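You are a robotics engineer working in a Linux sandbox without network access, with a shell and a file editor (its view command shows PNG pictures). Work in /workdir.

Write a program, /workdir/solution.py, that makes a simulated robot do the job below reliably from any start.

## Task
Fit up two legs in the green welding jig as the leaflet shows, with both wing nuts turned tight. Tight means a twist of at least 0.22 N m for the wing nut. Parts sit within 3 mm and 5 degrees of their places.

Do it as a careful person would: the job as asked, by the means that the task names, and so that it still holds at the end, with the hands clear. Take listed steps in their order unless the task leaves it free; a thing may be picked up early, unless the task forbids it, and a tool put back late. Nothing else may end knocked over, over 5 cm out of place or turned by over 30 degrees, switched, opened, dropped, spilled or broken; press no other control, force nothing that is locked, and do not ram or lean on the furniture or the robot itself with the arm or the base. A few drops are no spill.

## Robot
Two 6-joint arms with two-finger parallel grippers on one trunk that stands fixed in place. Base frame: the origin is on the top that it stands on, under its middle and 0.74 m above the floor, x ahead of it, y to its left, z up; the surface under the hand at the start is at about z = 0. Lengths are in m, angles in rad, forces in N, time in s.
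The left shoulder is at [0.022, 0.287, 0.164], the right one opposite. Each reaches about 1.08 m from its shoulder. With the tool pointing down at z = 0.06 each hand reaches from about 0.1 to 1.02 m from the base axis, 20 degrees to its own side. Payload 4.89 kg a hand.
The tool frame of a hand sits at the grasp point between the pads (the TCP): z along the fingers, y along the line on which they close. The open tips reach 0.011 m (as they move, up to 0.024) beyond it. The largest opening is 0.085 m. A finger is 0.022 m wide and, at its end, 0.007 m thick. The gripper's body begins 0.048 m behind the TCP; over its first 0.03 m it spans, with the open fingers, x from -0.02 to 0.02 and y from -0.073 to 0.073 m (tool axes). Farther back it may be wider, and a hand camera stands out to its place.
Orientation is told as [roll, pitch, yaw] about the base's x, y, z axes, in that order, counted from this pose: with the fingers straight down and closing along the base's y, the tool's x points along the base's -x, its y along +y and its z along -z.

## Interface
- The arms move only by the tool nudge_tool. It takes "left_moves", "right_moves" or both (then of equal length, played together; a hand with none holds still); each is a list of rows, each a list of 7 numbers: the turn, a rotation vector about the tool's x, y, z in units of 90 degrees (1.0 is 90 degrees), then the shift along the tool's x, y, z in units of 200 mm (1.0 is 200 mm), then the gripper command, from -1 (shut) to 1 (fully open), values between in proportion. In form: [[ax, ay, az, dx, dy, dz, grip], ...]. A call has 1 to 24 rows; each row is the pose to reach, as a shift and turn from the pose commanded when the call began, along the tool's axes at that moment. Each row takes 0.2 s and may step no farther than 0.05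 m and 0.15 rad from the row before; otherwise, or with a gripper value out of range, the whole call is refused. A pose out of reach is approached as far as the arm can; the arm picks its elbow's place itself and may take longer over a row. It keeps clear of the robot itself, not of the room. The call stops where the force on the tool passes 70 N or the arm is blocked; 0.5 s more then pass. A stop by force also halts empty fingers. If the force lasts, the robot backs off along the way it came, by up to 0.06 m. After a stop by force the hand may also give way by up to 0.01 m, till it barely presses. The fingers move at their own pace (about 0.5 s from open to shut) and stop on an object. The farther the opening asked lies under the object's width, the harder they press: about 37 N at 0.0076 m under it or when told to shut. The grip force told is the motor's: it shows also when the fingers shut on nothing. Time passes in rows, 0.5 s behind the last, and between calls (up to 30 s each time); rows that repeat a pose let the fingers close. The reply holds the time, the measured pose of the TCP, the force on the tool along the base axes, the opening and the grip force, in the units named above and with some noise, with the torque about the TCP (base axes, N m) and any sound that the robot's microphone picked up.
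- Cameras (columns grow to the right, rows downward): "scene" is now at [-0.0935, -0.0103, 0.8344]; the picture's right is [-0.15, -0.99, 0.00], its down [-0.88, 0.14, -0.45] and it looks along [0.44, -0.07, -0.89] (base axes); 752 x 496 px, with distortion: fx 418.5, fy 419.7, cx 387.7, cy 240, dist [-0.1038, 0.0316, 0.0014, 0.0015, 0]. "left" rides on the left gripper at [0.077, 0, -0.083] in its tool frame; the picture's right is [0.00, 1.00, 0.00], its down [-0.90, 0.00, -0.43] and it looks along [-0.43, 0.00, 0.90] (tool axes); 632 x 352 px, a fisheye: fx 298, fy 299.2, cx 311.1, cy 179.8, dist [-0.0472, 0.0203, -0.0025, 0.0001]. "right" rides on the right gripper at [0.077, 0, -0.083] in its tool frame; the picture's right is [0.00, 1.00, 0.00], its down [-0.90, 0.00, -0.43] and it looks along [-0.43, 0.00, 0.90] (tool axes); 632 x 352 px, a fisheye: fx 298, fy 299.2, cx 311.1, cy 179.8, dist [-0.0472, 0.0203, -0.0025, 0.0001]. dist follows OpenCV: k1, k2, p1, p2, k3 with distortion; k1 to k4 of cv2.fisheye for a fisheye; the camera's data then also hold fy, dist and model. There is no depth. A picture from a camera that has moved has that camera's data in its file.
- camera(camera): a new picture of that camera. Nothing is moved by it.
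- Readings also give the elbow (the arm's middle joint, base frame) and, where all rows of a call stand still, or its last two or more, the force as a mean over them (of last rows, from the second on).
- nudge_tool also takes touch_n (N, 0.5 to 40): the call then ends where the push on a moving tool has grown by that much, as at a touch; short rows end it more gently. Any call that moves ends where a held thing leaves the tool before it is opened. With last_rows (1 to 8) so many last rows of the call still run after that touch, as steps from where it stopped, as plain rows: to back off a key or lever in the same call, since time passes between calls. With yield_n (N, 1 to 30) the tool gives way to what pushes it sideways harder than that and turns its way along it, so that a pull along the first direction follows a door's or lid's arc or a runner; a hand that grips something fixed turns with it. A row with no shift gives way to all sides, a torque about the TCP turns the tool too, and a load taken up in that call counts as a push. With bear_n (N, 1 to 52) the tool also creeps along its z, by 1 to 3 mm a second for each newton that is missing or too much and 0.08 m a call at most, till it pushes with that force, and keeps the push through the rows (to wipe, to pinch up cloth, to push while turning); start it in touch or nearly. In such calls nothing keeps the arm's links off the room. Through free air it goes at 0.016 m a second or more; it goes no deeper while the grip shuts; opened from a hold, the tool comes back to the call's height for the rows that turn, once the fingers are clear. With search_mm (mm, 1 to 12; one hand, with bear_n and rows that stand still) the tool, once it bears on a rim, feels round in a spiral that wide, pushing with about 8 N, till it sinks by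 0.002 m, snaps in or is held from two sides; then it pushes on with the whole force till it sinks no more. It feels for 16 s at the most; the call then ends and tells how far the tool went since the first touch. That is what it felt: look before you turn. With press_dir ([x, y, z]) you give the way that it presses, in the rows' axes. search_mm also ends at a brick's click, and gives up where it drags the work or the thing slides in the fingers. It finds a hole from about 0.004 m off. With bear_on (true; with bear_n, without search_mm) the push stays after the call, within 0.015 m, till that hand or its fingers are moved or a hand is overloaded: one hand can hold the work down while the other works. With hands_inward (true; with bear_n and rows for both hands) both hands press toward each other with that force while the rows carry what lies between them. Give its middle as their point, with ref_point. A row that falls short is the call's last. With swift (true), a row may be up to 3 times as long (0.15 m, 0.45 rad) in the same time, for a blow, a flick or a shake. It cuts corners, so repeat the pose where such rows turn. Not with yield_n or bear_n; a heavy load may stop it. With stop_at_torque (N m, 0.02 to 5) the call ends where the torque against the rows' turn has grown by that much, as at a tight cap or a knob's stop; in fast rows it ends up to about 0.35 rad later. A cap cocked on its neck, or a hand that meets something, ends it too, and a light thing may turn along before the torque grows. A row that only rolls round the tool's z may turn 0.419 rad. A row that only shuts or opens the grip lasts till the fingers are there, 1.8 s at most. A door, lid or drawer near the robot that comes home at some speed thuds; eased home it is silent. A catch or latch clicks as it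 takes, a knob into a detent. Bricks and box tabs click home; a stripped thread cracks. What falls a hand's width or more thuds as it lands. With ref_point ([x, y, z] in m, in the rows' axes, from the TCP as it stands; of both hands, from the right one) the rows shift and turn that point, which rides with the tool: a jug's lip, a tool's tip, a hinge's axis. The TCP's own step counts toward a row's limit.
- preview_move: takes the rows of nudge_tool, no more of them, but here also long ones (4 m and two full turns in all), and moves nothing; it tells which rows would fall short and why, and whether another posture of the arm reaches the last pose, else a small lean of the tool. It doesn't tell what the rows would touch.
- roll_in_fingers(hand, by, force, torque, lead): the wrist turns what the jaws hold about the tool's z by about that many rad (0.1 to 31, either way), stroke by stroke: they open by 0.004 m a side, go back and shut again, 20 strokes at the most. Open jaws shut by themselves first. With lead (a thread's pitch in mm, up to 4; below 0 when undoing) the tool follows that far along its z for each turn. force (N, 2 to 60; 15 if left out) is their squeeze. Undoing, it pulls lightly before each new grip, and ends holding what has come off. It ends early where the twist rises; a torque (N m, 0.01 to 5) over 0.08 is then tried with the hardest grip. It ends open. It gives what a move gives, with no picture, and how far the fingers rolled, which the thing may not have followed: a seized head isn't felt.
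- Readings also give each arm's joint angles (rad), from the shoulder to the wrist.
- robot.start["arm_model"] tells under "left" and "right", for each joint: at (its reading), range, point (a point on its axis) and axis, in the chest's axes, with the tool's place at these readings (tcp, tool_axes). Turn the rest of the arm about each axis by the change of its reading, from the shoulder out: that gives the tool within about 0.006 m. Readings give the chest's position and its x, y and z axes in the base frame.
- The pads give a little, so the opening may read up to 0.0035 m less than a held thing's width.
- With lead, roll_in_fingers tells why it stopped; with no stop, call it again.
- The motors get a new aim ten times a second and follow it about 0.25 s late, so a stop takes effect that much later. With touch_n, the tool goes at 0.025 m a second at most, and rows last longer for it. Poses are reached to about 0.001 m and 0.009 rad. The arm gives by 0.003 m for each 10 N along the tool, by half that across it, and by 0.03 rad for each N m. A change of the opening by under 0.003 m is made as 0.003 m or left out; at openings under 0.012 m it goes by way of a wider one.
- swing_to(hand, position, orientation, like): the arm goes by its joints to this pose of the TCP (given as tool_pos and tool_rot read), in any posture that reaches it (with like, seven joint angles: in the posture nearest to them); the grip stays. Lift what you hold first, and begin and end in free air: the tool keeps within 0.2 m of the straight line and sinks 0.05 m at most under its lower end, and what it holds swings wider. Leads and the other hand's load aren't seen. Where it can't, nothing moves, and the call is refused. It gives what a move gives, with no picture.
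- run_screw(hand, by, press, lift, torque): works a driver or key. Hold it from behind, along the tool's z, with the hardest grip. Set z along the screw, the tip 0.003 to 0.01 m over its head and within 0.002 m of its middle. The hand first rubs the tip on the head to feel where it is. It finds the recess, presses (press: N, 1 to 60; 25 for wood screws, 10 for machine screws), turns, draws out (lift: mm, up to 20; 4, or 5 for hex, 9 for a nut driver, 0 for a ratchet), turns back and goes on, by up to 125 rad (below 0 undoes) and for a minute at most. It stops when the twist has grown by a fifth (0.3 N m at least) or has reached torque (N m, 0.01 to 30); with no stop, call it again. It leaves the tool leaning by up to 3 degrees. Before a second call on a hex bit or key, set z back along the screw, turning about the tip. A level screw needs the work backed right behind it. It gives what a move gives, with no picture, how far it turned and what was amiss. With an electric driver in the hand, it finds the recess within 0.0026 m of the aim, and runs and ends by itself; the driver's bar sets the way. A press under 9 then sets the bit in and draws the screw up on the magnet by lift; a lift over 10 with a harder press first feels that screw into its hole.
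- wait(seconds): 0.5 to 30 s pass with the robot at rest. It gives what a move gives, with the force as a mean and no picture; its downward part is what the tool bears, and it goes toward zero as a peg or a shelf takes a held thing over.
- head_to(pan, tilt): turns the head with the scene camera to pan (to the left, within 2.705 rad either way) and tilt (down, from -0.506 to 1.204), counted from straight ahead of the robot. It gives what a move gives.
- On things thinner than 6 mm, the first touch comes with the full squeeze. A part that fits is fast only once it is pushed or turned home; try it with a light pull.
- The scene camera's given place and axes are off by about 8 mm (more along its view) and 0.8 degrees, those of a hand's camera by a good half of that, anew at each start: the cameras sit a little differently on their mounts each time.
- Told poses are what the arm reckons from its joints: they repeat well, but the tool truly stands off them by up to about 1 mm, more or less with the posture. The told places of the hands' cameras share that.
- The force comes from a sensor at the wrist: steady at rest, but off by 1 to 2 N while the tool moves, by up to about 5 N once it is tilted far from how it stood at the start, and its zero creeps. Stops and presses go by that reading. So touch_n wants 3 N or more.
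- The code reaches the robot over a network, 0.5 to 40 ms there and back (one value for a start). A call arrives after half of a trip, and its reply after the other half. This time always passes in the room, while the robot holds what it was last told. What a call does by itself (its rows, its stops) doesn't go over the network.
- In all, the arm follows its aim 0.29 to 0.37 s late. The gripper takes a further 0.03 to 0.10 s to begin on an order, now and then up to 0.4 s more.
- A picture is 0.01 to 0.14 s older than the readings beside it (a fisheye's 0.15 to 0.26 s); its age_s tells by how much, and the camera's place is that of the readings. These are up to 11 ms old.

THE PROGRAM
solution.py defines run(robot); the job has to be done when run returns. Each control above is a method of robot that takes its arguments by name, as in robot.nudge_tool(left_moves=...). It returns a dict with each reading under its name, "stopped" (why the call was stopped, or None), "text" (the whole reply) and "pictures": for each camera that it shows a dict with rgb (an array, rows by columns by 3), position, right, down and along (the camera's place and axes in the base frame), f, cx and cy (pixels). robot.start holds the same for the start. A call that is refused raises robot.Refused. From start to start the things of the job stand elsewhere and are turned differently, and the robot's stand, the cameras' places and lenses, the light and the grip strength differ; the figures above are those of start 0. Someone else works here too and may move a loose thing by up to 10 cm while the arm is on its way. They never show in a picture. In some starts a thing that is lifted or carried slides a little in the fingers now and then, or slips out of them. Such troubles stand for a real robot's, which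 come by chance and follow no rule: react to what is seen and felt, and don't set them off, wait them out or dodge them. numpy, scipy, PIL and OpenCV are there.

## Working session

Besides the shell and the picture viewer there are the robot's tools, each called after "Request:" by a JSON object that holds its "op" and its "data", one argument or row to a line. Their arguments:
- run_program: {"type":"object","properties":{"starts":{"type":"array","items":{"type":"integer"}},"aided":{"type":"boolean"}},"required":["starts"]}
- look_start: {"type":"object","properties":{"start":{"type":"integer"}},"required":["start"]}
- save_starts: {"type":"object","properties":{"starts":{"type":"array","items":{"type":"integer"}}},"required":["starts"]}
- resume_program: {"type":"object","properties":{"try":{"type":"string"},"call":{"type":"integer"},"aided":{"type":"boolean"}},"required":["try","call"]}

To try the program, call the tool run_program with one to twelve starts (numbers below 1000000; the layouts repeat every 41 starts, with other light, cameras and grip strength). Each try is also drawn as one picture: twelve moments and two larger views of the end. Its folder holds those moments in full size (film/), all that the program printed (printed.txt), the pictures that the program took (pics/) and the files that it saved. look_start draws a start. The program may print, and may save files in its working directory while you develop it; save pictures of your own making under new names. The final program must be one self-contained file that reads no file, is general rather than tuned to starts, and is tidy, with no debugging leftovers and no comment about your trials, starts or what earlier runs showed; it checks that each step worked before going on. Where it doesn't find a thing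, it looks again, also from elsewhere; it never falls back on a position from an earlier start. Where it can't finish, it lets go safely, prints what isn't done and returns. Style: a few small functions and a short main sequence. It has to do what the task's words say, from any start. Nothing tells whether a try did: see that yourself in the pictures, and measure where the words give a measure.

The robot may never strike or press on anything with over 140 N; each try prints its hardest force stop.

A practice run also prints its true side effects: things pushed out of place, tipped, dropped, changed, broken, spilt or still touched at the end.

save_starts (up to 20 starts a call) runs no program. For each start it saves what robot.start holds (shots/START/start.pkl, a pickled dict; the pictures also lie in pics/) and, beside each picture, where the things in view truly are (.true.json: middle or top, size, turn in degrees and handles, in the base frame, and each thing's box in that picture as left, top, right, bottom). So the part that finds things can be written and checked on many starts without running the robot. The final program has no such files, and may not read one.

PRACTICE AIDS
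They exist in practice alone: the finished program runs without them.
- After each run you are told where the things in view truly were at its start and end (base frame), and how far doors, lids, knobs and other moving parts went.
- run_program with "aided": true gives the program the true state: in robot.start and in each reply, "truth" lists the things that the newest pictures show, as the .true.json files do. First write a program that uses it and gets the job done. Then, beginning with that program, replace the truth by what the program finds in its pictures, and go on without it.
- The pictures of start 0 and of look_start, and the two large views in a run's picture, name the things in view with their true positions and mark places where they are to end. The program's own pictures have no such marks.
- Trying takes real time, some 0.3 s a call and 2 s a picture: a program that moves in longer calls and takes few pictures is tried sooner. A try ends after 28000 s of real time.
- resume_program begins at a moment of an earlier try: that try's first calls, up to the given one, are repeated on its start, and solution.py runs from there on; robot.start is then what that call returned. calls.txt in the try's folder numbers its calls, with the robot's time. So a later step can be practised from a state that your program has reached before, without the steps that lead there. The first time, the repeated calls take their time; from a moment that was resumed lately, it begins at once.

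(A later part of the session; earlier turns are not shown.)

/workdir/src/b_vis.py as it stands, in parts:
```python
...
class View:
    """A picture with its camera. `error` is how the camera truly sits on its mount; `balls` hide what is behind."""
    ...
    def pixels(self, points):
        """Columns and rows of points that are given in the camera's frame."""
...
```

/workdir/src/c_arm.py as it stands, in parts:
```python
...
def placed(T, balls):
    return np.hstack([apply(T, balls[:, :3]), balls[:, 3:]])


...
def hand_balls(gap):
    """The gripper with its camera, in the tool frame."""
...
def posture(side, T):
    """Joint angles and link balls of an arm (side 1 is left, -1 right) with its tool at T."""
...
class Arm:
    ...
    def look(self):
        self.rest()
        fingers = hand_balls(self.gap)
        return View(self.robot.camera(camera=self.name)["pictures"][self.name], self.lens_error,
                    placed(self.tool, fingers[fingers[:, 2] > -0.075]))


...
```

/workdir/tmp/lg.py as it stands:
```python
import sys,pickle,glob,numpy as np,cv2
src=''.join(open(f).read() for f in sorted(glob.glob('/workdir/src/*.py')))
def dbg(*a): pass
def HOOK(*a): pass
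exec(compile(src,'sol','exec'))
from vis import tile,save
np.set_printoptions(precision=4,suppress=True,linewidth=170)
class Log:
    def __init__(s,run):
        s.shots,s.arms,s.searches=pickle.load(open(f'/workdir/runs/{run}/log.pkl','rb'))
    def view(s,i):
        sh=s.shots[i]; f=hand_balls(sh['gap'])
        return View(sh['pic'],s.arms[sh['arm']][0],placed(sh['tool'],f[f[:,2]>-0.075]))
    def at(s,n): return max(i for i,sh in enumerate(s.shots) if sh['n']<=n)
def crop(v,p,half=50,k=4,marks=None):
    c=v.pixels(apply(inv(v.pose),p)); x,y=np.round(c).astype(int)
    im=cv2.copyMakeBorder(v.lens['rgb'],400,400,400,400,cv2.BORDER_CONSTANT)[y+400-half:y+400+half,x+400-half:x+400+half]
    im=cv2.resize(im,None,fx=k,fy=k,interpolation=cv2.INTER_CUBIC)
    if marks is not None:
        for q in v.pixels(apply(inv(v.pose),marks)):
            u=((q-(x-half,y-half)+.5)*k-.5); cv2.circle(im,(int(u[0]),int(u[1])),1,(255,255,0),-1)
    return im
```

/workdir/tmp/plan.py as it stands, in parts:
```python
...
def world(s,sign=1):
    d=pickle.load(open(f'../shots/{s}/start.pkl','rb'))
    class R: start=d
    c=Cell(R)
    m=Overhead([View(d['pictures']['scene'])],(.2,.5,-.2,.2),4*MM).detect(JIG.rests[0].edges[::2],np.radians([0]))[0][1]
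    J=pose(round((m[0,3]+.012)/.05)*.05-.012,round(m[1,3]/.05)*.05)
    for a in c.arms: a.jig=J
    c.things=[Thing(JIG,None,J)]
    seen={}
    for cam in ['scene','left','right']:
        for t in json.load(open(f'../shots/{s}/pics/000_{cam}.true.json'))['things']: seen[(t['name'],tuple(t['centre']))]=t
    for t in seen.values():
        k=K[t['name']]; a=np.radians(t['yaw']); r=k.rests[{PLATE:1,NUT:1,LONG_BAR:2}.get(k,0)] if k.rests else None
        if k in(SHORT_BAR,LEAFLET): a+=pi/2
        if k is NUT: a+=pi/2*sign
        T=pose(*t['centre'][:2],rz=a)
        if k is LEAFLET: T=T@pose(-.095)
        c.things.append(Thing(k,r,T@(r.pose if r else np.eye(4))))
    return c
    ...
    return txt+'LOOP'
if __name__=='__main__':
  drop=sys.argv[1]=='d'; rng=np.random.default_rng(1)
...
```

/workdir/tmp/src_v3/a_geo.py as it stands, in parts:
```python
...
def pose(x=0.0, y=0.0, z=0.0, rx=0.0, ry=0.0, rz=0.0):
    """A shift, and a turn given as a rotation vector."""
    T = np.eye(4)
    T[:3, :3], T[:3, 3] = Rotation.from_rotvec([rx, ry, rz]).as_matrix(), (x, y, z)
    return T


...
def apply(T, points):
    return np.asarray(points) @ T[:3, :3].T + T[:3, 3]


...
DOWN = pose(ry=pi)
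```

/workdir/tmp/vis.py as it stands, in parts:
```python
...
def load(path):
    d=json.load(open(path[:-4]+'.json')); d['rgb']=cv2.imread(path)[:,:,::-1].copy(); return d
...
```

```bash
cd /workdir/tmp; python3 sum.py 24 | cut -c1-260; cat tr.sh; grep -n "force\|70" ../runs/024_start30/dev.txt | grep -i "stopped" | grep -v "touch\|torque" | cut -c1-400 | head
```

```text
== 024_start28
   #288 clamp bridge it slipped from the fingers | clamp bridge right 2 1.05 [ 0.2427 -0.4974 -0.    ] [ 0.56 -
   #330 MEASURE clamp bridge 0.57 0.45 [  3.2 -17.    0.   -0.    0.    4.1]
   #330 clamp bridge it is not where it was | clamp bridge right 0 0.15 [ 0.56 -0.48  0.  ] None [ 0. -0. 
   #357 clamp bridge stopped in row 22 (right hand): the arm was blocked; the commanded pose is now  | clamp bridge right 5 2.14 [ 0.5555 -0.4865  0.011 ] [ 0.5589
   off 0.7 2.0 0.8 1.8 0.6 0.7 0.9 0.9 0.9(13,0.5) 1.0(13,0.43) 0.9 1.0
== 024_start29
   off 0.5 0.9 0.7 1.0 0.6 0.7 0.7 0.4 0.7(13,0.43) 0.4(13,0.56) 0.6 0.4
== 024_start30
   #411 MEASURE wing nut 0.63 0.73 [  0.   -0.2   1.1  10.7   4.5 505.7]
   #555 MEASURE long bar 0.5 0.73 [ 15.2   1.    1.4  -3.1  11.9 -70. ]
   #601 MEASURE long bar 0.27 0.27 [-11.7 -16.    0.    0.    0.   43.5]
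   #601 long bar it is not where it was | long bar right 0 0.13 [ 0.5  -0.48  0.  ] None [ 0.  0. -1.]
   #621 long bar stopped in row 10 (right hand): the arm was blocked (hand on something outside); th | long bar right 0 0.92 [ 0.4887 -0.4804  0.008 ] [ 0.5  -0.48
   #625 long bar stopped in row 10 (right hand): the arm was blocked (hand on something outside); th | long bar right 0 0.93 [ 0.4887 -0.4804  0.008 ] [ 0.5  -0.48
   #629 long bar stopped in row 10 (right hand): the arm was blocked (hand on something outside); th | long bar right 0 0.93 [ 0.4887 -0.4804  0.008 ] [ 0.5  -0.48
   #633 long bar stopped in row 10 (right hand): the arm was blocked (hand on something outside); th | long bar right 0 0.92 [ 0.4887 -0.4804  0.008 ] [ 0.5  -0.48
   #638 long bar stopped in row 8 (right hand): the force on the tool passed its limit at 70 N (the  | long bar right 0 0.95 [ 0.4887 -0.4804  0.008 ] [ 0.5  -0.48
   #642 long bar stopped in row 8 (right hand): the arm was blocked (hand on something outside); the | long bar right 0 0.94 [ 0.4887 -0.4804  0.008 ] [ 0.5  -0.48
   #647 long bar stopped in row 10 (right hand): the arm was blocked (hand on something outside); th | long bar right 0 0.94 [ 0.4887 -0.4804  0.008 ] [ 0.5  -0.48
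   off 0.7 0.7 0.6 0.3 0.9 0.6 1.0 0.3 1.4(13,0.45) 1.4(13,0.58) 7.3 1.4
== 024_start31
   #224 short bar it did not go home | short bar left 0 0.17 [0.5  0.48 0.  ] None [ 0. -0. -1.]
   #242 SOUND gap 0.0 25.4 heard: thud stopped in row 23 (left hand): the held thing left the tool; the commanded pose is now the measured one
   #242 short bar stopped in row 23 (left hand): the held thing left the tool; the commanded pose is | short bar left 0 0.17 [0.4999 0.4793 0.    ] None [-0. -0. -
   #317 short bar it did not come to rest on the table | short bar left 2 0.75 [0.3365 0.4419 0.    ] [0.5  0.48 0.  
   #433 clamp bridge it slipped from the fingers | clamp bridge right 0 0.4 [ 0.0994 -0.1734  0.    ] [ 0.42 -0
   #494 wing nut stopped in row 9 (right hand): the arm was blocked (hand on something outside); the | wing nut right 1 1.29 [ 0.5704 -0.2234  0.0084] [ 0.46 -0.42
   #498 wing nut stopped in row 9 (right hand): the arm was blocked (hand on something outside); the | wing nut right 1 1.27 [ 0.5704 -0.2234  0.0084] [ 0.38 -0.34
   #502 wing nut stopped in row 9 (right hand): the arm was blocked (hand on something outside); the | wing nut right 1 1.27 [ 0.5704 -0.2234  0.0084] [ 0.38 -0.34
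   #506 wing nut stopped in row 9 (right hand): the arm was blocked (hand on something outside); the | wing nut right 1 1.3 [ 0.5704 -0.2234  0.0084] [ 0.36 -0.24 
   off 1.2 1.2 0.2 0.4 0.2 0.4 0.5 0.4
== 024_start32
   #224 SOUND gap 0.0 24.9 heard: thud stopped in row 8 (left hand): the held thing left the tool; the commanded pose is now the measured one
   #224 short bar stopped in row 8 (left hand): the held thing left the tool; the commanded pose is  | short bar left 0 0.29 [0.4 0.4 0. ] None [ 0.  0. -1.]
   #428 MEASURE wing nut 0.63 0.68 [ -0.7  -0.1   1.    8.9  14.4 508.7]
   #440 SOUND gap 0.0 27.2 heard: thud stopped in row 5 (right hand): the held thing left the tool; the commanded pose is now the measured one
   #440 wing nut stopped in row 5 (right hand): the held thing left the tool; the commanded pose is  | wing nut right 1 1.67 [ 0.1966 -0.2963  0.0084] [ 0.5    -0.
   #604 long bar it did not go home | long bar right 0 0.09 [ 0.3281 -0.3861  0.005 ] None [ 0. -0
   off 0.9 0.8 1.6 1.4 0.5 0.5 1.4 1.7 1.6(13,0.45) 1.7(13,0.43) 1.6 1.6
== 024_start37
   #511 wing nut no way to take it was found | wing nut right 0 0.13 [ 0.42 -0.48  0.  ] None [ 0. -0. -1.]
   #511 wing nut no way to take it was found | wing nut right 0 0.13 [ 0.42 -0.48  0.  ] None [ 0. -0. -1.]
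   #511 wing nut no way to take it was found | wing nut right 0 0.13 [ 0.42 -0.48  0.  ] None [ 0. -0. -1.]
   #511 wing nut no way to take it was found | wing nut right 0 0.13 [ 0.42 -0.48  0.  ] None [ 0. -0. -1.]
   #511 wing nut no way to take it was found | wing nut right 0 0.13 [ 0.42 -0.48  0.  ] None [ 0. -0. -1.]
   #511 wing nut no way to take it was found | wing nut right 0 0.13 [ 0.42 -0.48  0.  ] None [ 0. -0. -1.]
   off 0.9 1.4 0.3 0.5 0.3 0.1 1.2 2.8 1.5(13,0.45)
#!/bin/sh
# tr.sh RUN_startS N : last N events
grep -v -E '^(TURN|CREEP|FOUND|SEARCHNO|BEAR|LOWER|CAL)' /workdir/runs/$1/dev.txt | awk '/^#/{n=$1; next}{print n,$0}' | sed -E 's/\], \[[-0-9., ]*\]\)/])/g; s/  +/ /g; s/(clamp|fixing|wing) //' | cut -c1-${3:-135} | tail -$2
875:#638 t1324.8 nudge r 8  [0.6142, -0.4762, 0.1269] [0.0, -0.576, -3.14] F [-1.0, -1.1, 0.2] T [0.12, -0.18, -0.04] gap 0.0283 0.1 the right wrist leant on something, up to 89 N hardest press of base, trunk or arm so far: 285 N stops so far: 5, the hardest at 70 N stopped in row 8 (right hand): the force on the tool passed its limit at 70 N (the readings are from after the stop); the commanded p
876:TROUBLE long bar stopped in row 8 (right hand): the force on the tool passed its limit at 70 N (the readings are from after the stop); the commanded pose is now the measured one
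881:#642 t1333.4 nudge r 8  [0.595, -0.4765, 0.1309] [0.004, -0.607, -3.14] F [-0.3, 0.0, 0.9] T [0.0, -0.14, 0.04] gap 0.0283 0.0 the right wrist leant on something, up to 319 N hardest press of base, trunk or arm so far: 289 N stops so far: 6, the hardest at 70 N stopped in row 8 (right hand): the arm was blocked (hand on something outside); the commanded pose is now the measured one
888:#647 t1347.9 nudge r 10  [0.6055, -0.4844, 0.1277] [0.002, 0.558, -0.002] F [0.1, -1.1, 0.8] T [0.13, -0.08, -0.04] gap 0.0283 0.1 the right wrist leant on something, up to 74 N hardest press of base, trunk or arm so far: 289 N stops so far: 7, the hardest at 70 N stopped in row 10 (right hand): the arm was blocked (hand on something outside); the commanded pose is now the measured one
895:#652 t1361.5 nudge r 8  [0.6008, -0.4761, 0.1265] [0.003, -0.583, -3.136] F [0.0, -1.0, 0.9] T [0.13, -0.11, -0.02] gap 0.0283 0.0 the right wrist leant on something, up to 236 N hardest press of base, trunk or arm so far: 289 N stops so far: 8, the hardest at 70 N stopped in row 8 (right hand): the arm was blocked (hand on something outside); the commanded pose is now the measured one
```

View /workdir/runs/024_start30/film.png

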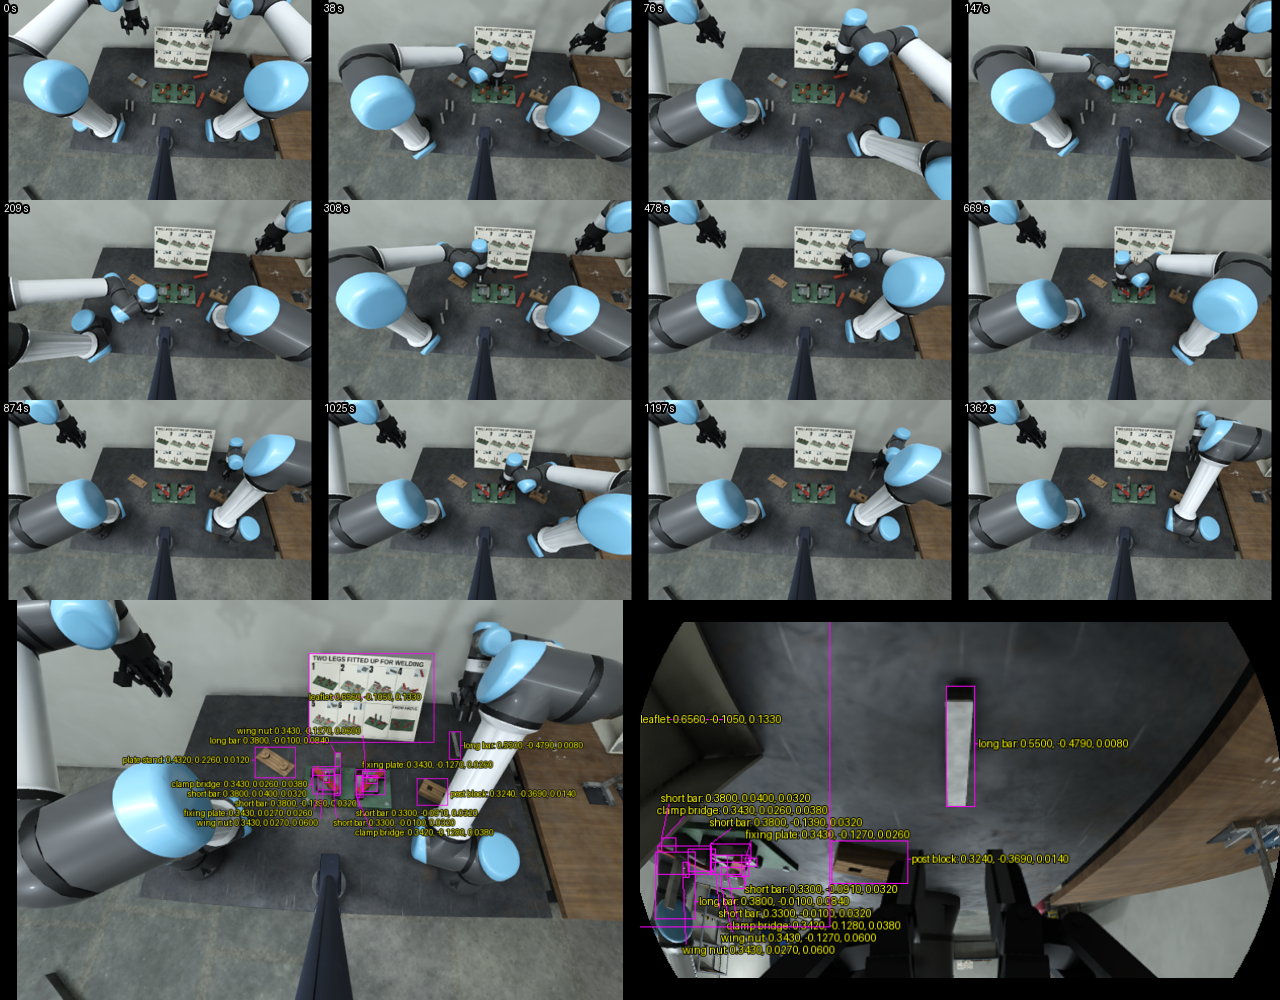

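```bash
cd /workdir/tmp; grep -h "leant\|blocked" ../runs/0*/dev.txt | grep "^#" | grep -v "touch_n" | sed -E 's/F \[.*gap/gap/' | cut -c1-230 | tail -22; cat vis.py; cat > top.py <<'EOF'
from lg import *
def top(s,res=0.006):
    d=pickle.load(open(f'../shots/{s}/start.pkl','rb')); v=View(d['pictures']['scene'])
    x,y=np.meshgrid(np.arange(1.1,-0.2,-res),np.arange(1.0,-1.0,-res),indexing='ij')
    p=v.pixels(apply(inv(v.pose),np.stack([x,y,0*x],-1))).astype(np.float32)
    im=cv2.remap(v.lens['rgb'],p,None,cv2.INTER_LINEAR)
    for X in (0.6,0.7,0.8): im[int((1.1-X)/res),::4]=(255,255,0)
    for Y in (0.7,-0.7): im[::4,int((1.0-Y)/res)]=(0,255,255)
    cv2.putText(im,str(s),(3,15),0,0.5,(255,0,0),2); return im
if __name__=='__main__':
    ims=[top(int(s)) for s in sys.argv[1:]]
    cv2.imwrite('top.png',np.vstack([np.hstack(ims[i:i+4]) for i in range(0,len(ims),4)])[...,::-1])
EOF
python3 top.py $(seq 21 40)
```

```text
#9 t19.9 nudge r 5  [0.5895, -0.5492, 0.06] [0.009, -0.787, -0.808] gap 0.0395 36.7 the right forearm leant on something, up to 50 N hardest press of base, trunk or arm so far: 41 N stops so far: 1 stopped in row 5 (right hand): t
#357 t687.7 nudge r 22  [0.5831, -0.5154, 0.0955] [-1.028, -0.005, -2.356] gap 0.0081 37.5 the right wrist leant on something, up to 70 N stops so far: 1 stopped in row 22 (right hand): the arm was blocked; the commanded pose is n
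#621 t1286.0 nudge r 11  [0.5949, -0.4935, 0.1324] [0.014, 0.605, -0.002] gap 0.0283 0.0 the right wrist leant on something, up to 315 N hardest press of base, trunk or arm so far: 285 N stops so far: 1 stopped in row 10 (right ha
#625 t1294.7 nudge r 11  [0.6018, -0.4939, 0.1272] [0.018, 0.575, 0.002] gap 0.0283 0.0 the right wrist leant on something, up to 123 N hardest press of base, trunk or arm so far: 285 N stops so far: 2 stopped in row 10 (right han
#629 t1303.4 nudge r 11  [0.6009, -0.4941, 0.1276] [0.018, 0.581, 0.004] gap 0.0283 0.1 the right wrist leant on something, up to 69 N hardest press of base, trunk or arm so far: 285 N stops so far: 3 stopped in row 10 (right hand
#633 t1312.0 nudge r 11  [0.6015, -0.4937, 0.1277] [0.019, 0.579, 0.002] gap 0.0283 0.0 the right wrist leant on something, up to 81 N hardest press of base, trunk or arm so far: 285 N stops so far: 4 stopped in row 10 (right hand
#638 t1324.8 nudge r 8  [0.6142, -0.4762, 0.1269] [0.0, -0.576, -3.14] gap 0.0283 0.1 the right wrist leant on something, up to 89 N hardest press of base, trunk or arm so far: 285 N stops so far: 5, the hardest at 70 N stopped in
#639 t1329.1 nudge r 8  [0.4995, -0.4306, 0.1244] [0.0, 0.007, -3.135] gap 0.0283 0.1 the right wrist leant on something, up to 58 N hardest press of base, trunk or arm so far: 285 N stops so far: 5, the hardest at 70 N
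#642 t1333.4 nudge r 8  [0.595, -0.4765, 0.1309] [0.004, -0.607, -3.14] gap 0.0283 0.0 the right wrist leant on something, up to 319 N hardest press of base, trunk or arm so far: 289 N stops so far: 6, the hardest at 70 N stopped 
#647 t1347.9 nudge r 10  [0.6055, -0.4844, 0.1277] [0.002, 0.558, -0.002] gap 0.0283 0.1 the right wrist leant on something, up to 74 N hardest press of base, trunk or arm so far: 289 N stops so far: 7, the hardest at 70 N stopped
#652 t1361.5 nudge r 8  [0.6008, -0.4761, 0.1265] [0.003, -0.583, -3.136] gap 0.0283 0.0 the right wrist leant on something, up to 236 N hardest press of base, trunk or arm so far: 289 N stops so far: 8, the hardest at 70 N stoppe
#494 t997.9 nudge r 12  [0.6183, -0.2194, 0.1216] [0.014, 0.602, 0.417] gap 0.0515 0.0 the right wrist leant on something, up to 73 N hardest press of base, trunk or arm so far: 72 N stops so far: 1 stopped in row 9 (right hand): 
#498 t1006.3 nudge r 12  [0.6046, -0.2213, 0.1227] [0.019, 0.607, 0.419] gap 0.0515 0.2 the right wrist leant on something, up to 72 N hardest press of base, trunk or arm so far: 72 N stops so far: 2 stopped in row 9 (right hand):
#502 t1013.8 nudge r 12  [0.6175, -0.2197, 0.1224] [0.018, 0.604, 0.417] gap 0.0515 0.0 the right wrist leant on something, up to 73 N hardest press of base, trunk or arm so far: 72 N stops so far: 3 stopped in row 9 (right hand):
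#503 t1017.8 nudge r 9  [0.65, -0.2428, 0.1202] [0.002, 0.002, 0.426] gap 0.0515 0.0 the right wrist leant on something, up to 6 N hardest press of base, trunk or arm so far: 72 N stops so far: 3
#506 t1021.1 nudge r 12  [0.6188, -0.2198, 0.1221] [0.019, 0.6, 0.421] gap 0.0515 0.0 the right wrist leant on something, up to 74 N hardest press of base, trunk or arm so far: 72 N stops so far: 4 stopped in row 9 (right hand): t
#510 t1029.3 nudge r 12  [0.6041, -0.2206, 0.1236] [0.019, 0.609, 0.421] gap 0.0515 0.1 the right wrist leant on something, up to 80 N hardest press of base, trunk or arm so far: 80 N stops so far: 5 stopped in row 9 (right hand):
#514 t1037.9 nudge r 12  [0.6027, -0.2215, 0.1258] [0.021, 0.621, 0.421] gap 0.0515 0.1 the right wrist leant on something, up to 112 N hardest press of base, trunk or arm so far: 91 N stops so far: 6 stopped in row 10 (right hand
#518 t1046.1 nudge r 12  [0.6058, -0.2205, 0.1227] [0.019, 0.604, 0.419] gap 0.0515 0.0 the right wrist leant on something, up to 77 N hardest press of base, trunk or arm so far: 91 N stops so far: 7 stopped in row 9 (right hand):
#522 t1053.5 nudge r 12  [0.618, -0.2201, 0.1222] [0.021, 0.604, 0.421] gap 0.0515 0.1 the right wrist leant on something, up to 69 N hardest press of base, trunk or arm so far: 91 N stops so far: 8 stopped in row 9 (right hand): 
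#526 t1060.8 nudge r 12  [0.6176, -0.2195, 0.1212] [0.021, 0.606, 0.422] gap 0.0515 0.0 the right wrist leant on something, up to 82 N hardest press of base, trunk or arm so far: 91 N stops so far: 9 stopped in row 9 (right hand):
import numpy as np, cv2, json, pickle
from scipy.spatial.transform import Rotation as Rot
class Cam:
    def __init__(s,pic,fix=np.zeros(6)):
        s.pic=pic; s.rgb=pic['rgb']
        R=np.array([pic['right'],pic['down'],pic['along']]).T
        u,_,vt=np.linalg.svd(R); R=u@vt
        s.p=np.array(pic['position'])+R@fix[:3]; s.R=R@Rot.from_rotvec(fix[3:6]).as_matrix()
        s.f=np.array([pic['f'],pic['fy']]); s.c=np.array([pic['cx'],pic['cy']]); s.k=pic['dist']; s.fish=pic['model']=='fisheye'
        if len(fix)>6: s.f=s.f*(1+fix[6]); s.c=s.c+fix[7:9]
    def proj(s,P):
        q=(np.asarray(P)-s.p)@s.R; k=s.k
        if s.fish:
            r=np.hypot(q[...,0],q[...,1])+1e-12; t=np.arctan2(r,q[...,2]); t2=t*t
            d=t*(1+t2*(k[0]+t2*(k[1]+t2*(k[2]+t2*k[3]))))
            return q[...,:2]*(d/r)[...,None]*s.f+s.c
        x,y=q[...,0]/q[...,2],q[...,1]/q[...,2]; r2=x*x+y*y; g=1+r2*(k[0]+r2*(k[1]+r2*k[4]))
        return np.stack([x*g+2*k[2]*x*y+k[3]*(r2+2*x*x),y*g+k[2]*(r2+2*y*y)+2*k[3]*x*y],-1)*s.f+s.c
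    def ray(s,uv):
        K=np.array([[s.f[0],0,s.c[0]],[0,s.f[1],s.c[1]],[0,0,1]]); uv=np.array(uv,float).reshape(-1,1,2)
        q=(cv2.fisheye.undistortPoints(uv,K,np.array(s.k)) if s.fish else cv2.undistortPoints(uv,K,np.array(s.k))).reshape(-1,2)
        d=np.c_[q,np.ones(len(q))]@s.R.T; return d/np.linalg.norm(d,axis=1)[:,None]
    def ortho(s,c,z,half=(0.1,0.18),res=0.00025,yaw=0):
        a=np.arange(half[0],-half[0],-res); b=np.arange(half[1],-half[1],-res)
        A,B=np.meshgrid(a,b,indexing='ij'); co,si=np.cos(yaw),np.sin(yaw)
        uv=s.proj(np.stack([c[0]+co*A-si*B,c[1]+si*A+co*B,A*0+z],-1)).astype(np.float32)
        return cv2.remap(s.rgb,uv[...,0],uv[...,1],cv2.INTER_CUBIC)
def load(path):
    d=json.load(open(path[:-4]+'.json')); d['rgb']=cv2.imread(path)[:,:,::-1].copy(); return d
def save(name,im): cv2.imwrite(name,np.ascontiguousarray(im[:,:,::-1]))
def plane(cam,o,U,V,ur,vr,res=0.0001,gain=1.0,grid=5):
    "rectify onto the plane o+u*U+v*V (mm ranges), v up, with a grid of dots"
    u=np.arange(ur[0]/1000,ur[1]/1000,res); v=np.arange(vr[1]/1000,vr[0]/1000,-res)
    uv=cam.proj(np.array(o)+u[None,:,None]*np.array(U)+v[:,None,None]*np.array(V)).astype(np.float32)
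    im=cv2.remap(cam.rgb,uv[...,0],uv[...,1],cv2.INTER_CUBIC)
    im=(255*(im/255.)**(1/gain)).astype(np.uint8)
    for a in range(int(np.ceil(ur[0]/grid))*grid,ur[1],grid):
        for b in range(int(np.ceil(vr[0]/grid))*grid,vr[1],grid):
            cv2.circle(im,(int((a-ur[0])/1000/res),int((vr[1]-b)/1000/res)),1,(0,255,255),-1)
        if a%10==0: cv2.putText(im,str(a),(int((a-ur[0])/1000/res)-8,12),0,0.4,(255,255,0),1)
    for b in range(int(np.ceil(vr[0]/10))*10,vr[1],10): cv2.putText(im,str(b),(0,int((vr[1]-b)/1000/res)+4),0,0.4,(255,255,0),1)
    return im
def tile(ims,cols):
    h=max(i.shape[0] for i in ims);w=max(i.shape[1] for i in ims)
    ims=[np.pad(i,((0,h-i.shape[0]),(0,w-i.shape[1]),(0,0))) for i in ims]
    while len(ims)%cols: ims.append(ims[0]*0)
    return np.vstack([np.hstack(ims[k:k+cols]) for k in range(0,len(ims),cols)])
```

View /workdir/tmp/top.png

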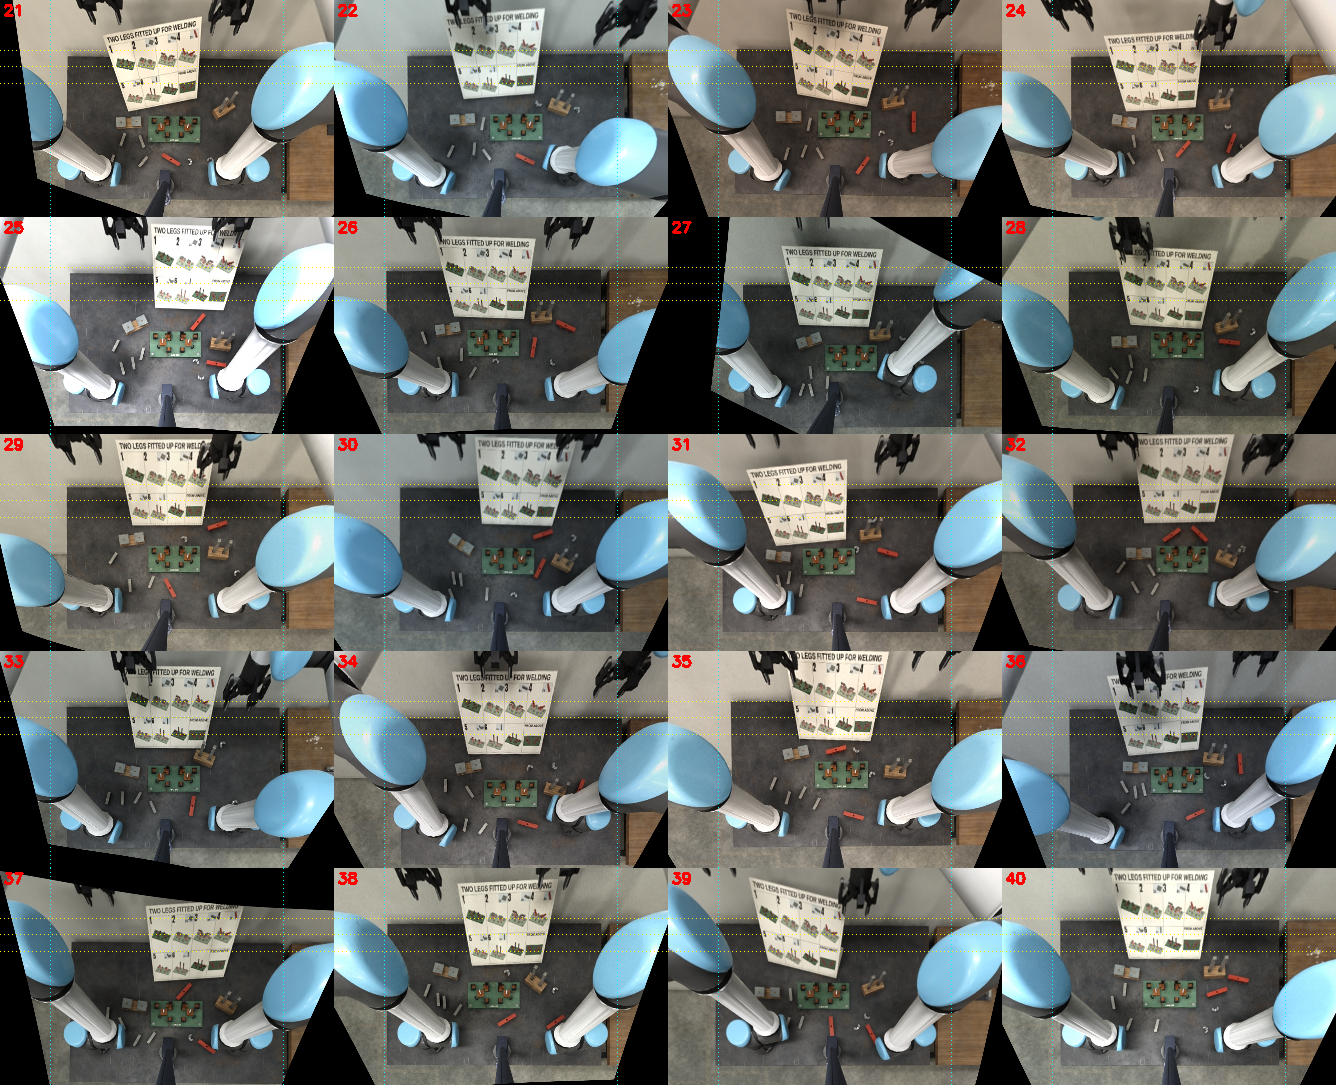

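```bash
cd /workdir/tmp; cat > t.py <<'EOF'
from plan import *
def P(p,r):
    T=pose(*p); T[:3,:3]=Rotation.from_euler('xyz',r).as_matrix()@DOWN[:3,:3]; return T
for p,r in (([0.5831,-0.5154,0.0955],[-1.028,-0.005,-2.356]),([0.6018,-0.4939,0.1272],[0.018,0.575,0.002]),([0.6142,-0.4762,0.1269],[0,-0.576,-3.14]),([0.6008,-0.4761,0.1265],[0.003,-0.583,-3.136]),([0.6183,-0.2194,0.1216],[0.014,0.602,0.417]),([0.6046,-0.2213,0.1227],[0.019,0.607,0.419])):
    T=P(p,r); b=np.vstack([posture(-1,T)[1],placed(T,hand_balls(0.03))]); i=(b[:,0]+b[:,3]).argmax(); print(i,(b[i,0]+b[i,3]).round(3),b[i].round(2))
out=[]; ext=[]
for s in range(41):
    c=world(s); J=c.arms[0].jig
    d=pickle.load(open(f'../shots/{s}/start.pkl','rb')); v=View(d['pictures']['scene'])
    x,y=np.meshgrid(np.arange(.3,.6,.002),np.arange(-.6,.6,.01),indexing='ij')
    p=v.pixels(apply(inv(v.pose)@J,np.stack([x,y,0*x],-1))).astype(np.float32)
    g=cv2.remap(v.lens['rgb'],p,None,cv2.INTER_LINEAR).mean(2); dd=np.clip(np.diff(np.log(g+10),axis=0),0,.1).sum(1)
    out.append(f"{s}:{J[0,3]:.2f},{J[1,3]:.2f}:{x[dd.argmax(),0]:.3f}")
    ext+=[(*t.pose[:2,3],*(t.pose[:2,3]-J[:2,3])) for t in c.things if t.kind.grips]
print(*out); print(np.min(ext,0),np.max(ext,0))
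EOF
python3 t.py; for r in 024_start30; do grep -n "" ../runs/$r/dev.txt | sed -n '/#540 /,/#602 /p' | grep -v FOUND | cut -d: -f2- | sed -E 's/T \[[^]]*\] //' | cut -c1-200; done
```

```text
24 0.78 [ 0.73 -0.66  0.22  0.05]
24 0.783 [ 0.73 -0.5   0.33  0.05]
24 0.796 [ 0.75 -0.48  0.33  0.05]
24 0.784 [ 0.73 -0.47  0.33  0.05]
24 0.795 [ 0.74 -0.17  0.32  0.05]
24 0.783 [ 0.73 -0.17  0.32  0.05]
0:0.34,-0.05:0.442 1:0.29,0.00:0.430 2:0.34,0.05:0.424 3:0.34,-0.05:0.434 4:0.34,-0.05:0.432 5:0.29,-0.10:0.420 6:0.34,0.05:0.412 7:0.29,0.00:0.414 8:0.34,0.00:0.438 9:0.34,-0.15:0.418 10:0.34,-0.05:0.438 11:0.34,0.05:0.448 12:0.34,0.15:0.454 13:0.34,0.05:0.470 14:0.29,-0.10:0.432 15:0.34,-0.05:0.446 16:0.24,-0.05:0.468 17:0.34,-0.05:0.414 18:0.34,-0.05:0.444 19:0.34,0.00:0.466 20:0.34,0.00:0.456 21:0.34,-0.05:0.410 22:0.34,-0.10:0.440 23:0.34,-0.05:0.452 24:0.34,-0.05:0.432 25:0.34,-0.05:0.424 26:0.34,0.05:0.444 27:0.24,-0.10:0.454 28:0.34,-0.05:0.436 29:0.34,-0.05:0.444 30:0.34,-0.05:0.436 31:0.34,0.05:0.436 32:0.34,-0.10:0.440 33:0.34,-0.05:0.426 34:0.24,-0.05:0.458 35:0.34,-0.05:0.466 36:0.34,-0.05:0.424 37:0.24,-0.05:0.416 38:0.34,0.05:0.430 39:0.34,0.05:0.418 40:0.34,0.00:0.448
[ 0.032  -0.571  -0.2691 -0.471 ] [0.5919 0.51   0.2829 0.414 ]
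#540 t1134.0 nudge r 8 {'touch_n': 6} [0.3108, -0.3965, 0.1239] [-0.002, -0.003, 1.105] F [-0.2, -0.6, -0.9] gap 0.028 0.1
#541 t1135.4 nudge r 2  [0.3108, -0.3965, 0.124] [-0.003, -0.003, 1.105] F [0.2, -0.6, -0.6] gap 0.016 44.0
#542 t1137.2 nudge r 6  [0.3097, -0.3961, 0.1935] [-0.002, -0.001, 1.105] F [-0.4, -0.7, -3.3] gap 0.016 44.1
#543 t1142.7 nudge r 24  [0.4046, -0.1892, 0.2834] [-0.003, 0.003, -0.482] F [0.4, -0.7, -3.0] gap 0.016 44.0
#544 t1146.7 nudge r 17  [0.3795, -0.0108, 0.1849] [0.004, 0.0, -1.567] F [-0.2, 0.0, -3.4] gap 0.016 43.7
#545 t1148.3 nudge r 4 {'touch_n': 8} [0.3787, -0.0119, 0.1731] [0.002, -0.01, -1.576] F [0.5, -0.4, -2.7] gap 0.016 43.6 stopped in row 4 (right hand): the force on the tool changed by as much as was
LOWER [ -0.8  -0.3 -30.1  -2.   -7.    4.8] [ 0.5 -0.4 -2.7]
#546 t1150.5 nudge r 8 {'bear_n': 8, 'yield_n': 3} [0.379, -0.0114, 0.173] [0.0, -0.014, -1.578] F [-0.8, -1.5, 4.5] gap 0.016 43.7
BEAR [ -0.3  -0.  -30.    0.1 -11.    6.8] [-0.8 -1.5  4.5]
#547 t1155.5 nudge r 3 {'bear_n': 8, 'search_mm': 3} [0.3781, -0.0098, 0.149] [0.016, 0.033, -1.564] F [0.4, -0.1, -2.8] gap 0.016 43.3 the right tool went since the first touch: [-0.0008, 0.0015, -0.
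FEEL [  1.4  -0.9  -6.  -15.9  36.1  -6.9] [ 0.4 -0.1 -2.8] ): it sank and bears again, or is held from two sides; the com
#548 t1156.7 nudge r 2  [0.3782, -0.0098, 0.1489] [0.017, 0.033, -1.564] F [0.4, -0.2, -0.7] gap 0.0213 0.3
#549 t1158.5 nudge r 6  [0.3773, -0.0111, 0.2189] [0.017, 0.033, -1.564] F [1.1, -0.2, -1.1] gap 0.0213 0.0
#550 t1159.9 nudge r 4  [0.3291, -0.0616, 0.2538] [0.002, 0.002, -1.563] F [0.6, 0.3, -0.8] gap 0.0213 0.2
#551 t1160.9 wait r 0 {'seconds': 0.5} [0.3292, -0.0615, 0.2537] [0.002, 0.0, -1.563] F [0.6, 0.3, -1.0] gap 0.0213 0.0
#552 camera {'camera': 'right'}
#553 t1162.4 nudge r 4  [0.378, -0.0113, 0.219] [0.016, 0.033, -1.564] F [0.6, -0.2, -0.2] gap 0.0213 0.1
#554 t1163.4 wait r 0 {'seconds': 0.5} [0.3777, -0.0116, 0.219] [0.017, 0.035, -1.564] F [0.5, -0.1, -0.1] gap 0.0213 0.1
#555 camera {'camera': 'right'}
MEASURE long bar 0.5 0.73 [ 15.2   1.    1.4  -3.1  11.9 -70. ]
TRUTH placed [ 1. -6.  4.] 90.0 9 [0.028, 0.149]
MOVE long bar right 0 0.48 [ 0.3807 -0.0255  0.0254] [ 0.5  -0.48  0.  ] [-0.  0. -1.]
#556 t1177.3 nudge r 5  [0.3279, -0.0741, 0.2552] [0.0, 0.002, -1.642] F [0.3, -0.3, -0.7] gap 0.0283 0.0
#557 t1178.3 wait r 0 {'seconds': 0.5} [0.328, -0.074, 0.2552] [0.0, 0.002, -1.641] F [0.5, -0.6, -0.7] gap 0.0283 0.1
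#558 camera {'camera': 'right'}
#559 t1179.9 nudge r 4  [0.381, -0.0266, 0.2145] [-0.003, -0.002, -1.64] F [0.2, -0.3, -0.6] gap 0.0283 0.0
#560 t1180.9 wait r 0 {'seconds': 0.5} [0.381, -0.0265, 0.2135] [-0.003, -0.002, -1.64] F [0.7, -0.2, -0.4] gap 0.0283 0.0
#561 camera {'camera': 'right'}
MEASURE long bar 0.82 0.85 [ 0.8 -0.9  1.4  0.1 -5.8 54.7]
#562 t1182.0 nudge r 2  [0.3798, -0.0265, 0.1746] [-0.005, -0.004, -1.588] F [0.5, -0.7, -0.7] gap 0.0283 0.0
#563 t1184.2 nudge r 8 {'touch_n': 6} [0.3803, -0.0266, 0.1457] [-0.005, -0.004, -1.588] F [0.1, -0.6, -1.7] gap 0.0283 0.1
#564 t1185.4 nudge r 2  [0.3804, -0.0265, 0.1459] [-0.003, -0.004, -1.586] F [0.5, -0.2, -0.3] gap 0.016 44.1
#565 t1187.2 nudge r 6  [0.3806, -0.0268, 0.2154] [-0.005, -0.004, -1.588] F [1.1, 0.0, -3.3] gap 0.016 44.0
#566 t1192.7 nudge r 24  [0.5155, -0.3858, 0.2145] [0.009, -0.009, -0.326] F [0.1, -0.9, -3.4] gap 0.016 43.9
#567 t1194.7 nudge r 7  [0.4995, -0.4799, 0.1888] [-0.002, -0.014, 0.004] F [1.0, -0.2, -2.6] gap 0.016 43.6
#568 t1195.7 nudge r 2  [0.4993, -0.4799, 0.1485] [-0.002, -0.014, 0.004] F [0.2, -0.3, -2.5] gap 0.016 43.7
#569 t1197.2 nudge r 4 {'touch_n': 6} [0.4997, -0.48, 0.1354] [-0.002, -0.014, 0.004] F [0.6, -0.6, -3.6] gap 0.016 43.6 stopped in row 4 (right hand): the force on the tool changed by as much as was 
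SET [ -0.3   0.  -16.3   2.   -3.8  -4. ]
#570 t1198.4 nudge r 2  [0.4997, -0.48, 0.1354] [-0.002, -0.014, 0.004] F [0.5, -1.0, -1.2] gap 0.0283 0.2
#571 t1200.6 nudge r 8  [0.4995, -0.4798, 0.2058] [0.004, -0.009, 0.003] F [0.3, 0.0, -1.4] gap 0.0283 0.0
MOVE long bar right 0 0.12 [ 0.3376 -0.3429  0.005 ] None [ 0. -0. -1.]
#572 t1203.7 nudge r 11  [0.4063, -0.3218, 0.2361] [0.006, -0.002, 1.075] F [1.1, -0.5, -0.8] gap 0.0283 0.0
#573 t1204.7 wait r 0 {'seconds': 0.5} [0.4064, -0.322, 0.236] [0.006, -0.002, 1.075] F [1.1, -0.4, -0.6] gap 0.0283 0.0
#574 camera {'camera': 'right'}
#575 t1206.2 nudge r 4  [0.338, -0.3428, 0.1933] [0.0, 0.0, 1.079] F [0.9, -0.5, -0.2] gap 0.0283 0.2
#576 t1207.2 wait r 0 {'seconds': 0.5} [0.3381, -0.3428, 0.1932] [0.0, 0.0, 1.079] F [0.7, -0.3, -0.5] gap 0.0283 0.1
#577 camera {'camera': 'right'}
MEASURE long bar 0.96 1.0 [-0.2  0.7 -0.   0.   0.  17.5]
#578 t1208.3 nudge r 2  [0.337, -0.343, 0.1534] [0.004, 0.002, 1.096] F [0.0, -0.6, 0.3] gap 0.0283 0.0
#579 t1210.5 nudge r 8 {'touch_n': 6} [0.3371, -0.3429, 0.1235] [0.004, 0.002, 1.096] F [0.1, 0.4, -0.3] gap 0.0283 0.1
#580 t1211.7 nudge r 2  [0.3371, -0.3429, 0.1236] [0.002, 0.002, 1.096] F [0.0, 0.0, 0.2] gap 0.016 44.0
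#581 t1213.5 nudge r 6  [0.3367, -0.3426, 0.1935] [0.0, 0.0, 1.096] F [1.3, -0.3, -3.8] gap 0.016 43.1
#582 t1219.0 nudge r 24  [0.3982, -0.1256, 0.1935] [0.003, -0.002, -0.735] F [0.8, -0.2, -3.4] gap 0.016 43.6
#583 t1221.8 nudge r 11  [0.3795, -0.0109, 0.1856] [0.002, 0.0, -1.573] F [-0.2, -0.4, -3.2] gap 0.016 44.0
#584 t1223.2 nudge r 4 {'touch_n': 8} [0.3797, -0.0104, 0.1678] [0.002, 0.009, -1.572] F [0.9, 2.7, -1.6] gap 0.016 43.8
#585 t1226.8 nudge r 14 {'touch_n': 8} [0.3795, -0.0104, 0.1441] [0.002, 0.007, -1.572] F [0.2, 1.4, -3.7] gap 0.016 44.1 stopped in row 14 (right hand): the force on the tool changed by as much as wa
LOWER [ 0.5  0.5 -1.5 -2.   5.   0.8] [ 0.2  1.4 -3.7]
#586 t1229.0 nudge r 8 {'bear_n': 8, 'yield_n': 3} [0.3798, -0.0096, 0.144] [0.0, -0.002, -1.573] F [1.1, 3.0, 5.6] gap 0.016 43.9
BEAR [ 1.3  0.8 -1.4 -0.  -4.   1.8] [1.1 3.  5.6]
#587 t1230.7 nudge r 2  [0.3798, -0.0096, 0.144] [-0.002, 0.0, -1.573] F [1.0, -0.1, -0.8] gap 0.0213 0.0
#588 t1232.7 nudge r 7  [0.3792, -0.01, 0.2111] [0.0, -0.009, -1.572] F [0.6, 0.4, -1.3] gap 0.0213 0.0
#589 t1234.1 nudge r 4  [0.3291, -0.0606, 0.2527] [-0.007, -0.004, -1.573] F [0.9, -0.7, -1.0] gap 0.0213 0.0
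#590 t1235.2 wait r 0 {'seconds': 0.5} [0.329, -0.0606, 0.2526] [-0.007, -0.004, -1.571] F [0.8, -0.7, -0.7] gap 0.0213 0.0
#591 camera {'camera': 'right'}
#592 t1236.6 nudge r 4  [0.3795, -0.0097, 0.2119] [0.0, -0.009, -1.571] F [0.0, -0.3, -0.7] gap 0.0213 0.0
#593 t1237.6 wait r 0 {'seconds': 0.5} [0.3792, -0.01, 0.212] [0.002, -0.007, -1.571] F [0.3, -0.2, -0.8] gap 0.0213 0.1
#594 camera {'camera': 'right'}
MEASURE long bar 0.91 0.8 [ 0.3 -0.8  0.8 -2.6 -5.5 32.2]
TRUTH placed [1. 1. 0.] 90.0 0 [0.024, 0.144]
MOVE long bar right 0 0.13 [ 0.5  -0.48  0.  ] None [ 0.  0. -1.]
#595 t1243.2 nudge r 24  [0.5659, -0.3983, 0.2302] [0.0, 0.002, -0.365] F [0.4, 0.2, -0.8] gap 0.0283 0.1
#596 t1245.5 nudge r 8  [0.5496, -0.5303, 0.2298] [0.002, -0.002, -0.002] F [0.6, -0.4, -0.5] gap 0.0283 0.0
#597 t1246.5 wait r 0 {'seconds': 0.5} [0.5497, -0.5301, 0.2297] [0.002, 0.0, -0.003] F [0.7, -0.4, -0.5] gap 0.0283 0.0
#598 camera {'camera': 'right'}
#599 t1247.9 nudge r 4  [0.4997, -0.4796, 0.1885] [0.002, 0.0, -0.003] F [0.8, -0.2, -0.3] gap 0.0283 0.0
#600 t1249.0 wait r 0 {'seconds': 0.5} [0.4999, -0.4798, 0.1888] [0.002, 0.0, -0.003] F [0.8, -0.3, 0.0] gap 0.0283 0.0
#601 camera {'camera': 'right'}
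MEASURE long bar 0.27 0.27 [-11.7 -16.    0.    0.    0.   43.5]
TROUBLE long bar it is not where it was
#602 t1250.8 nudge r 6  [0.5004, -0.5462, 0.2402] [0.002, -0.005, 0.037] F [0.8, -0.2, -0.7] gap 0.0283 0.0
```

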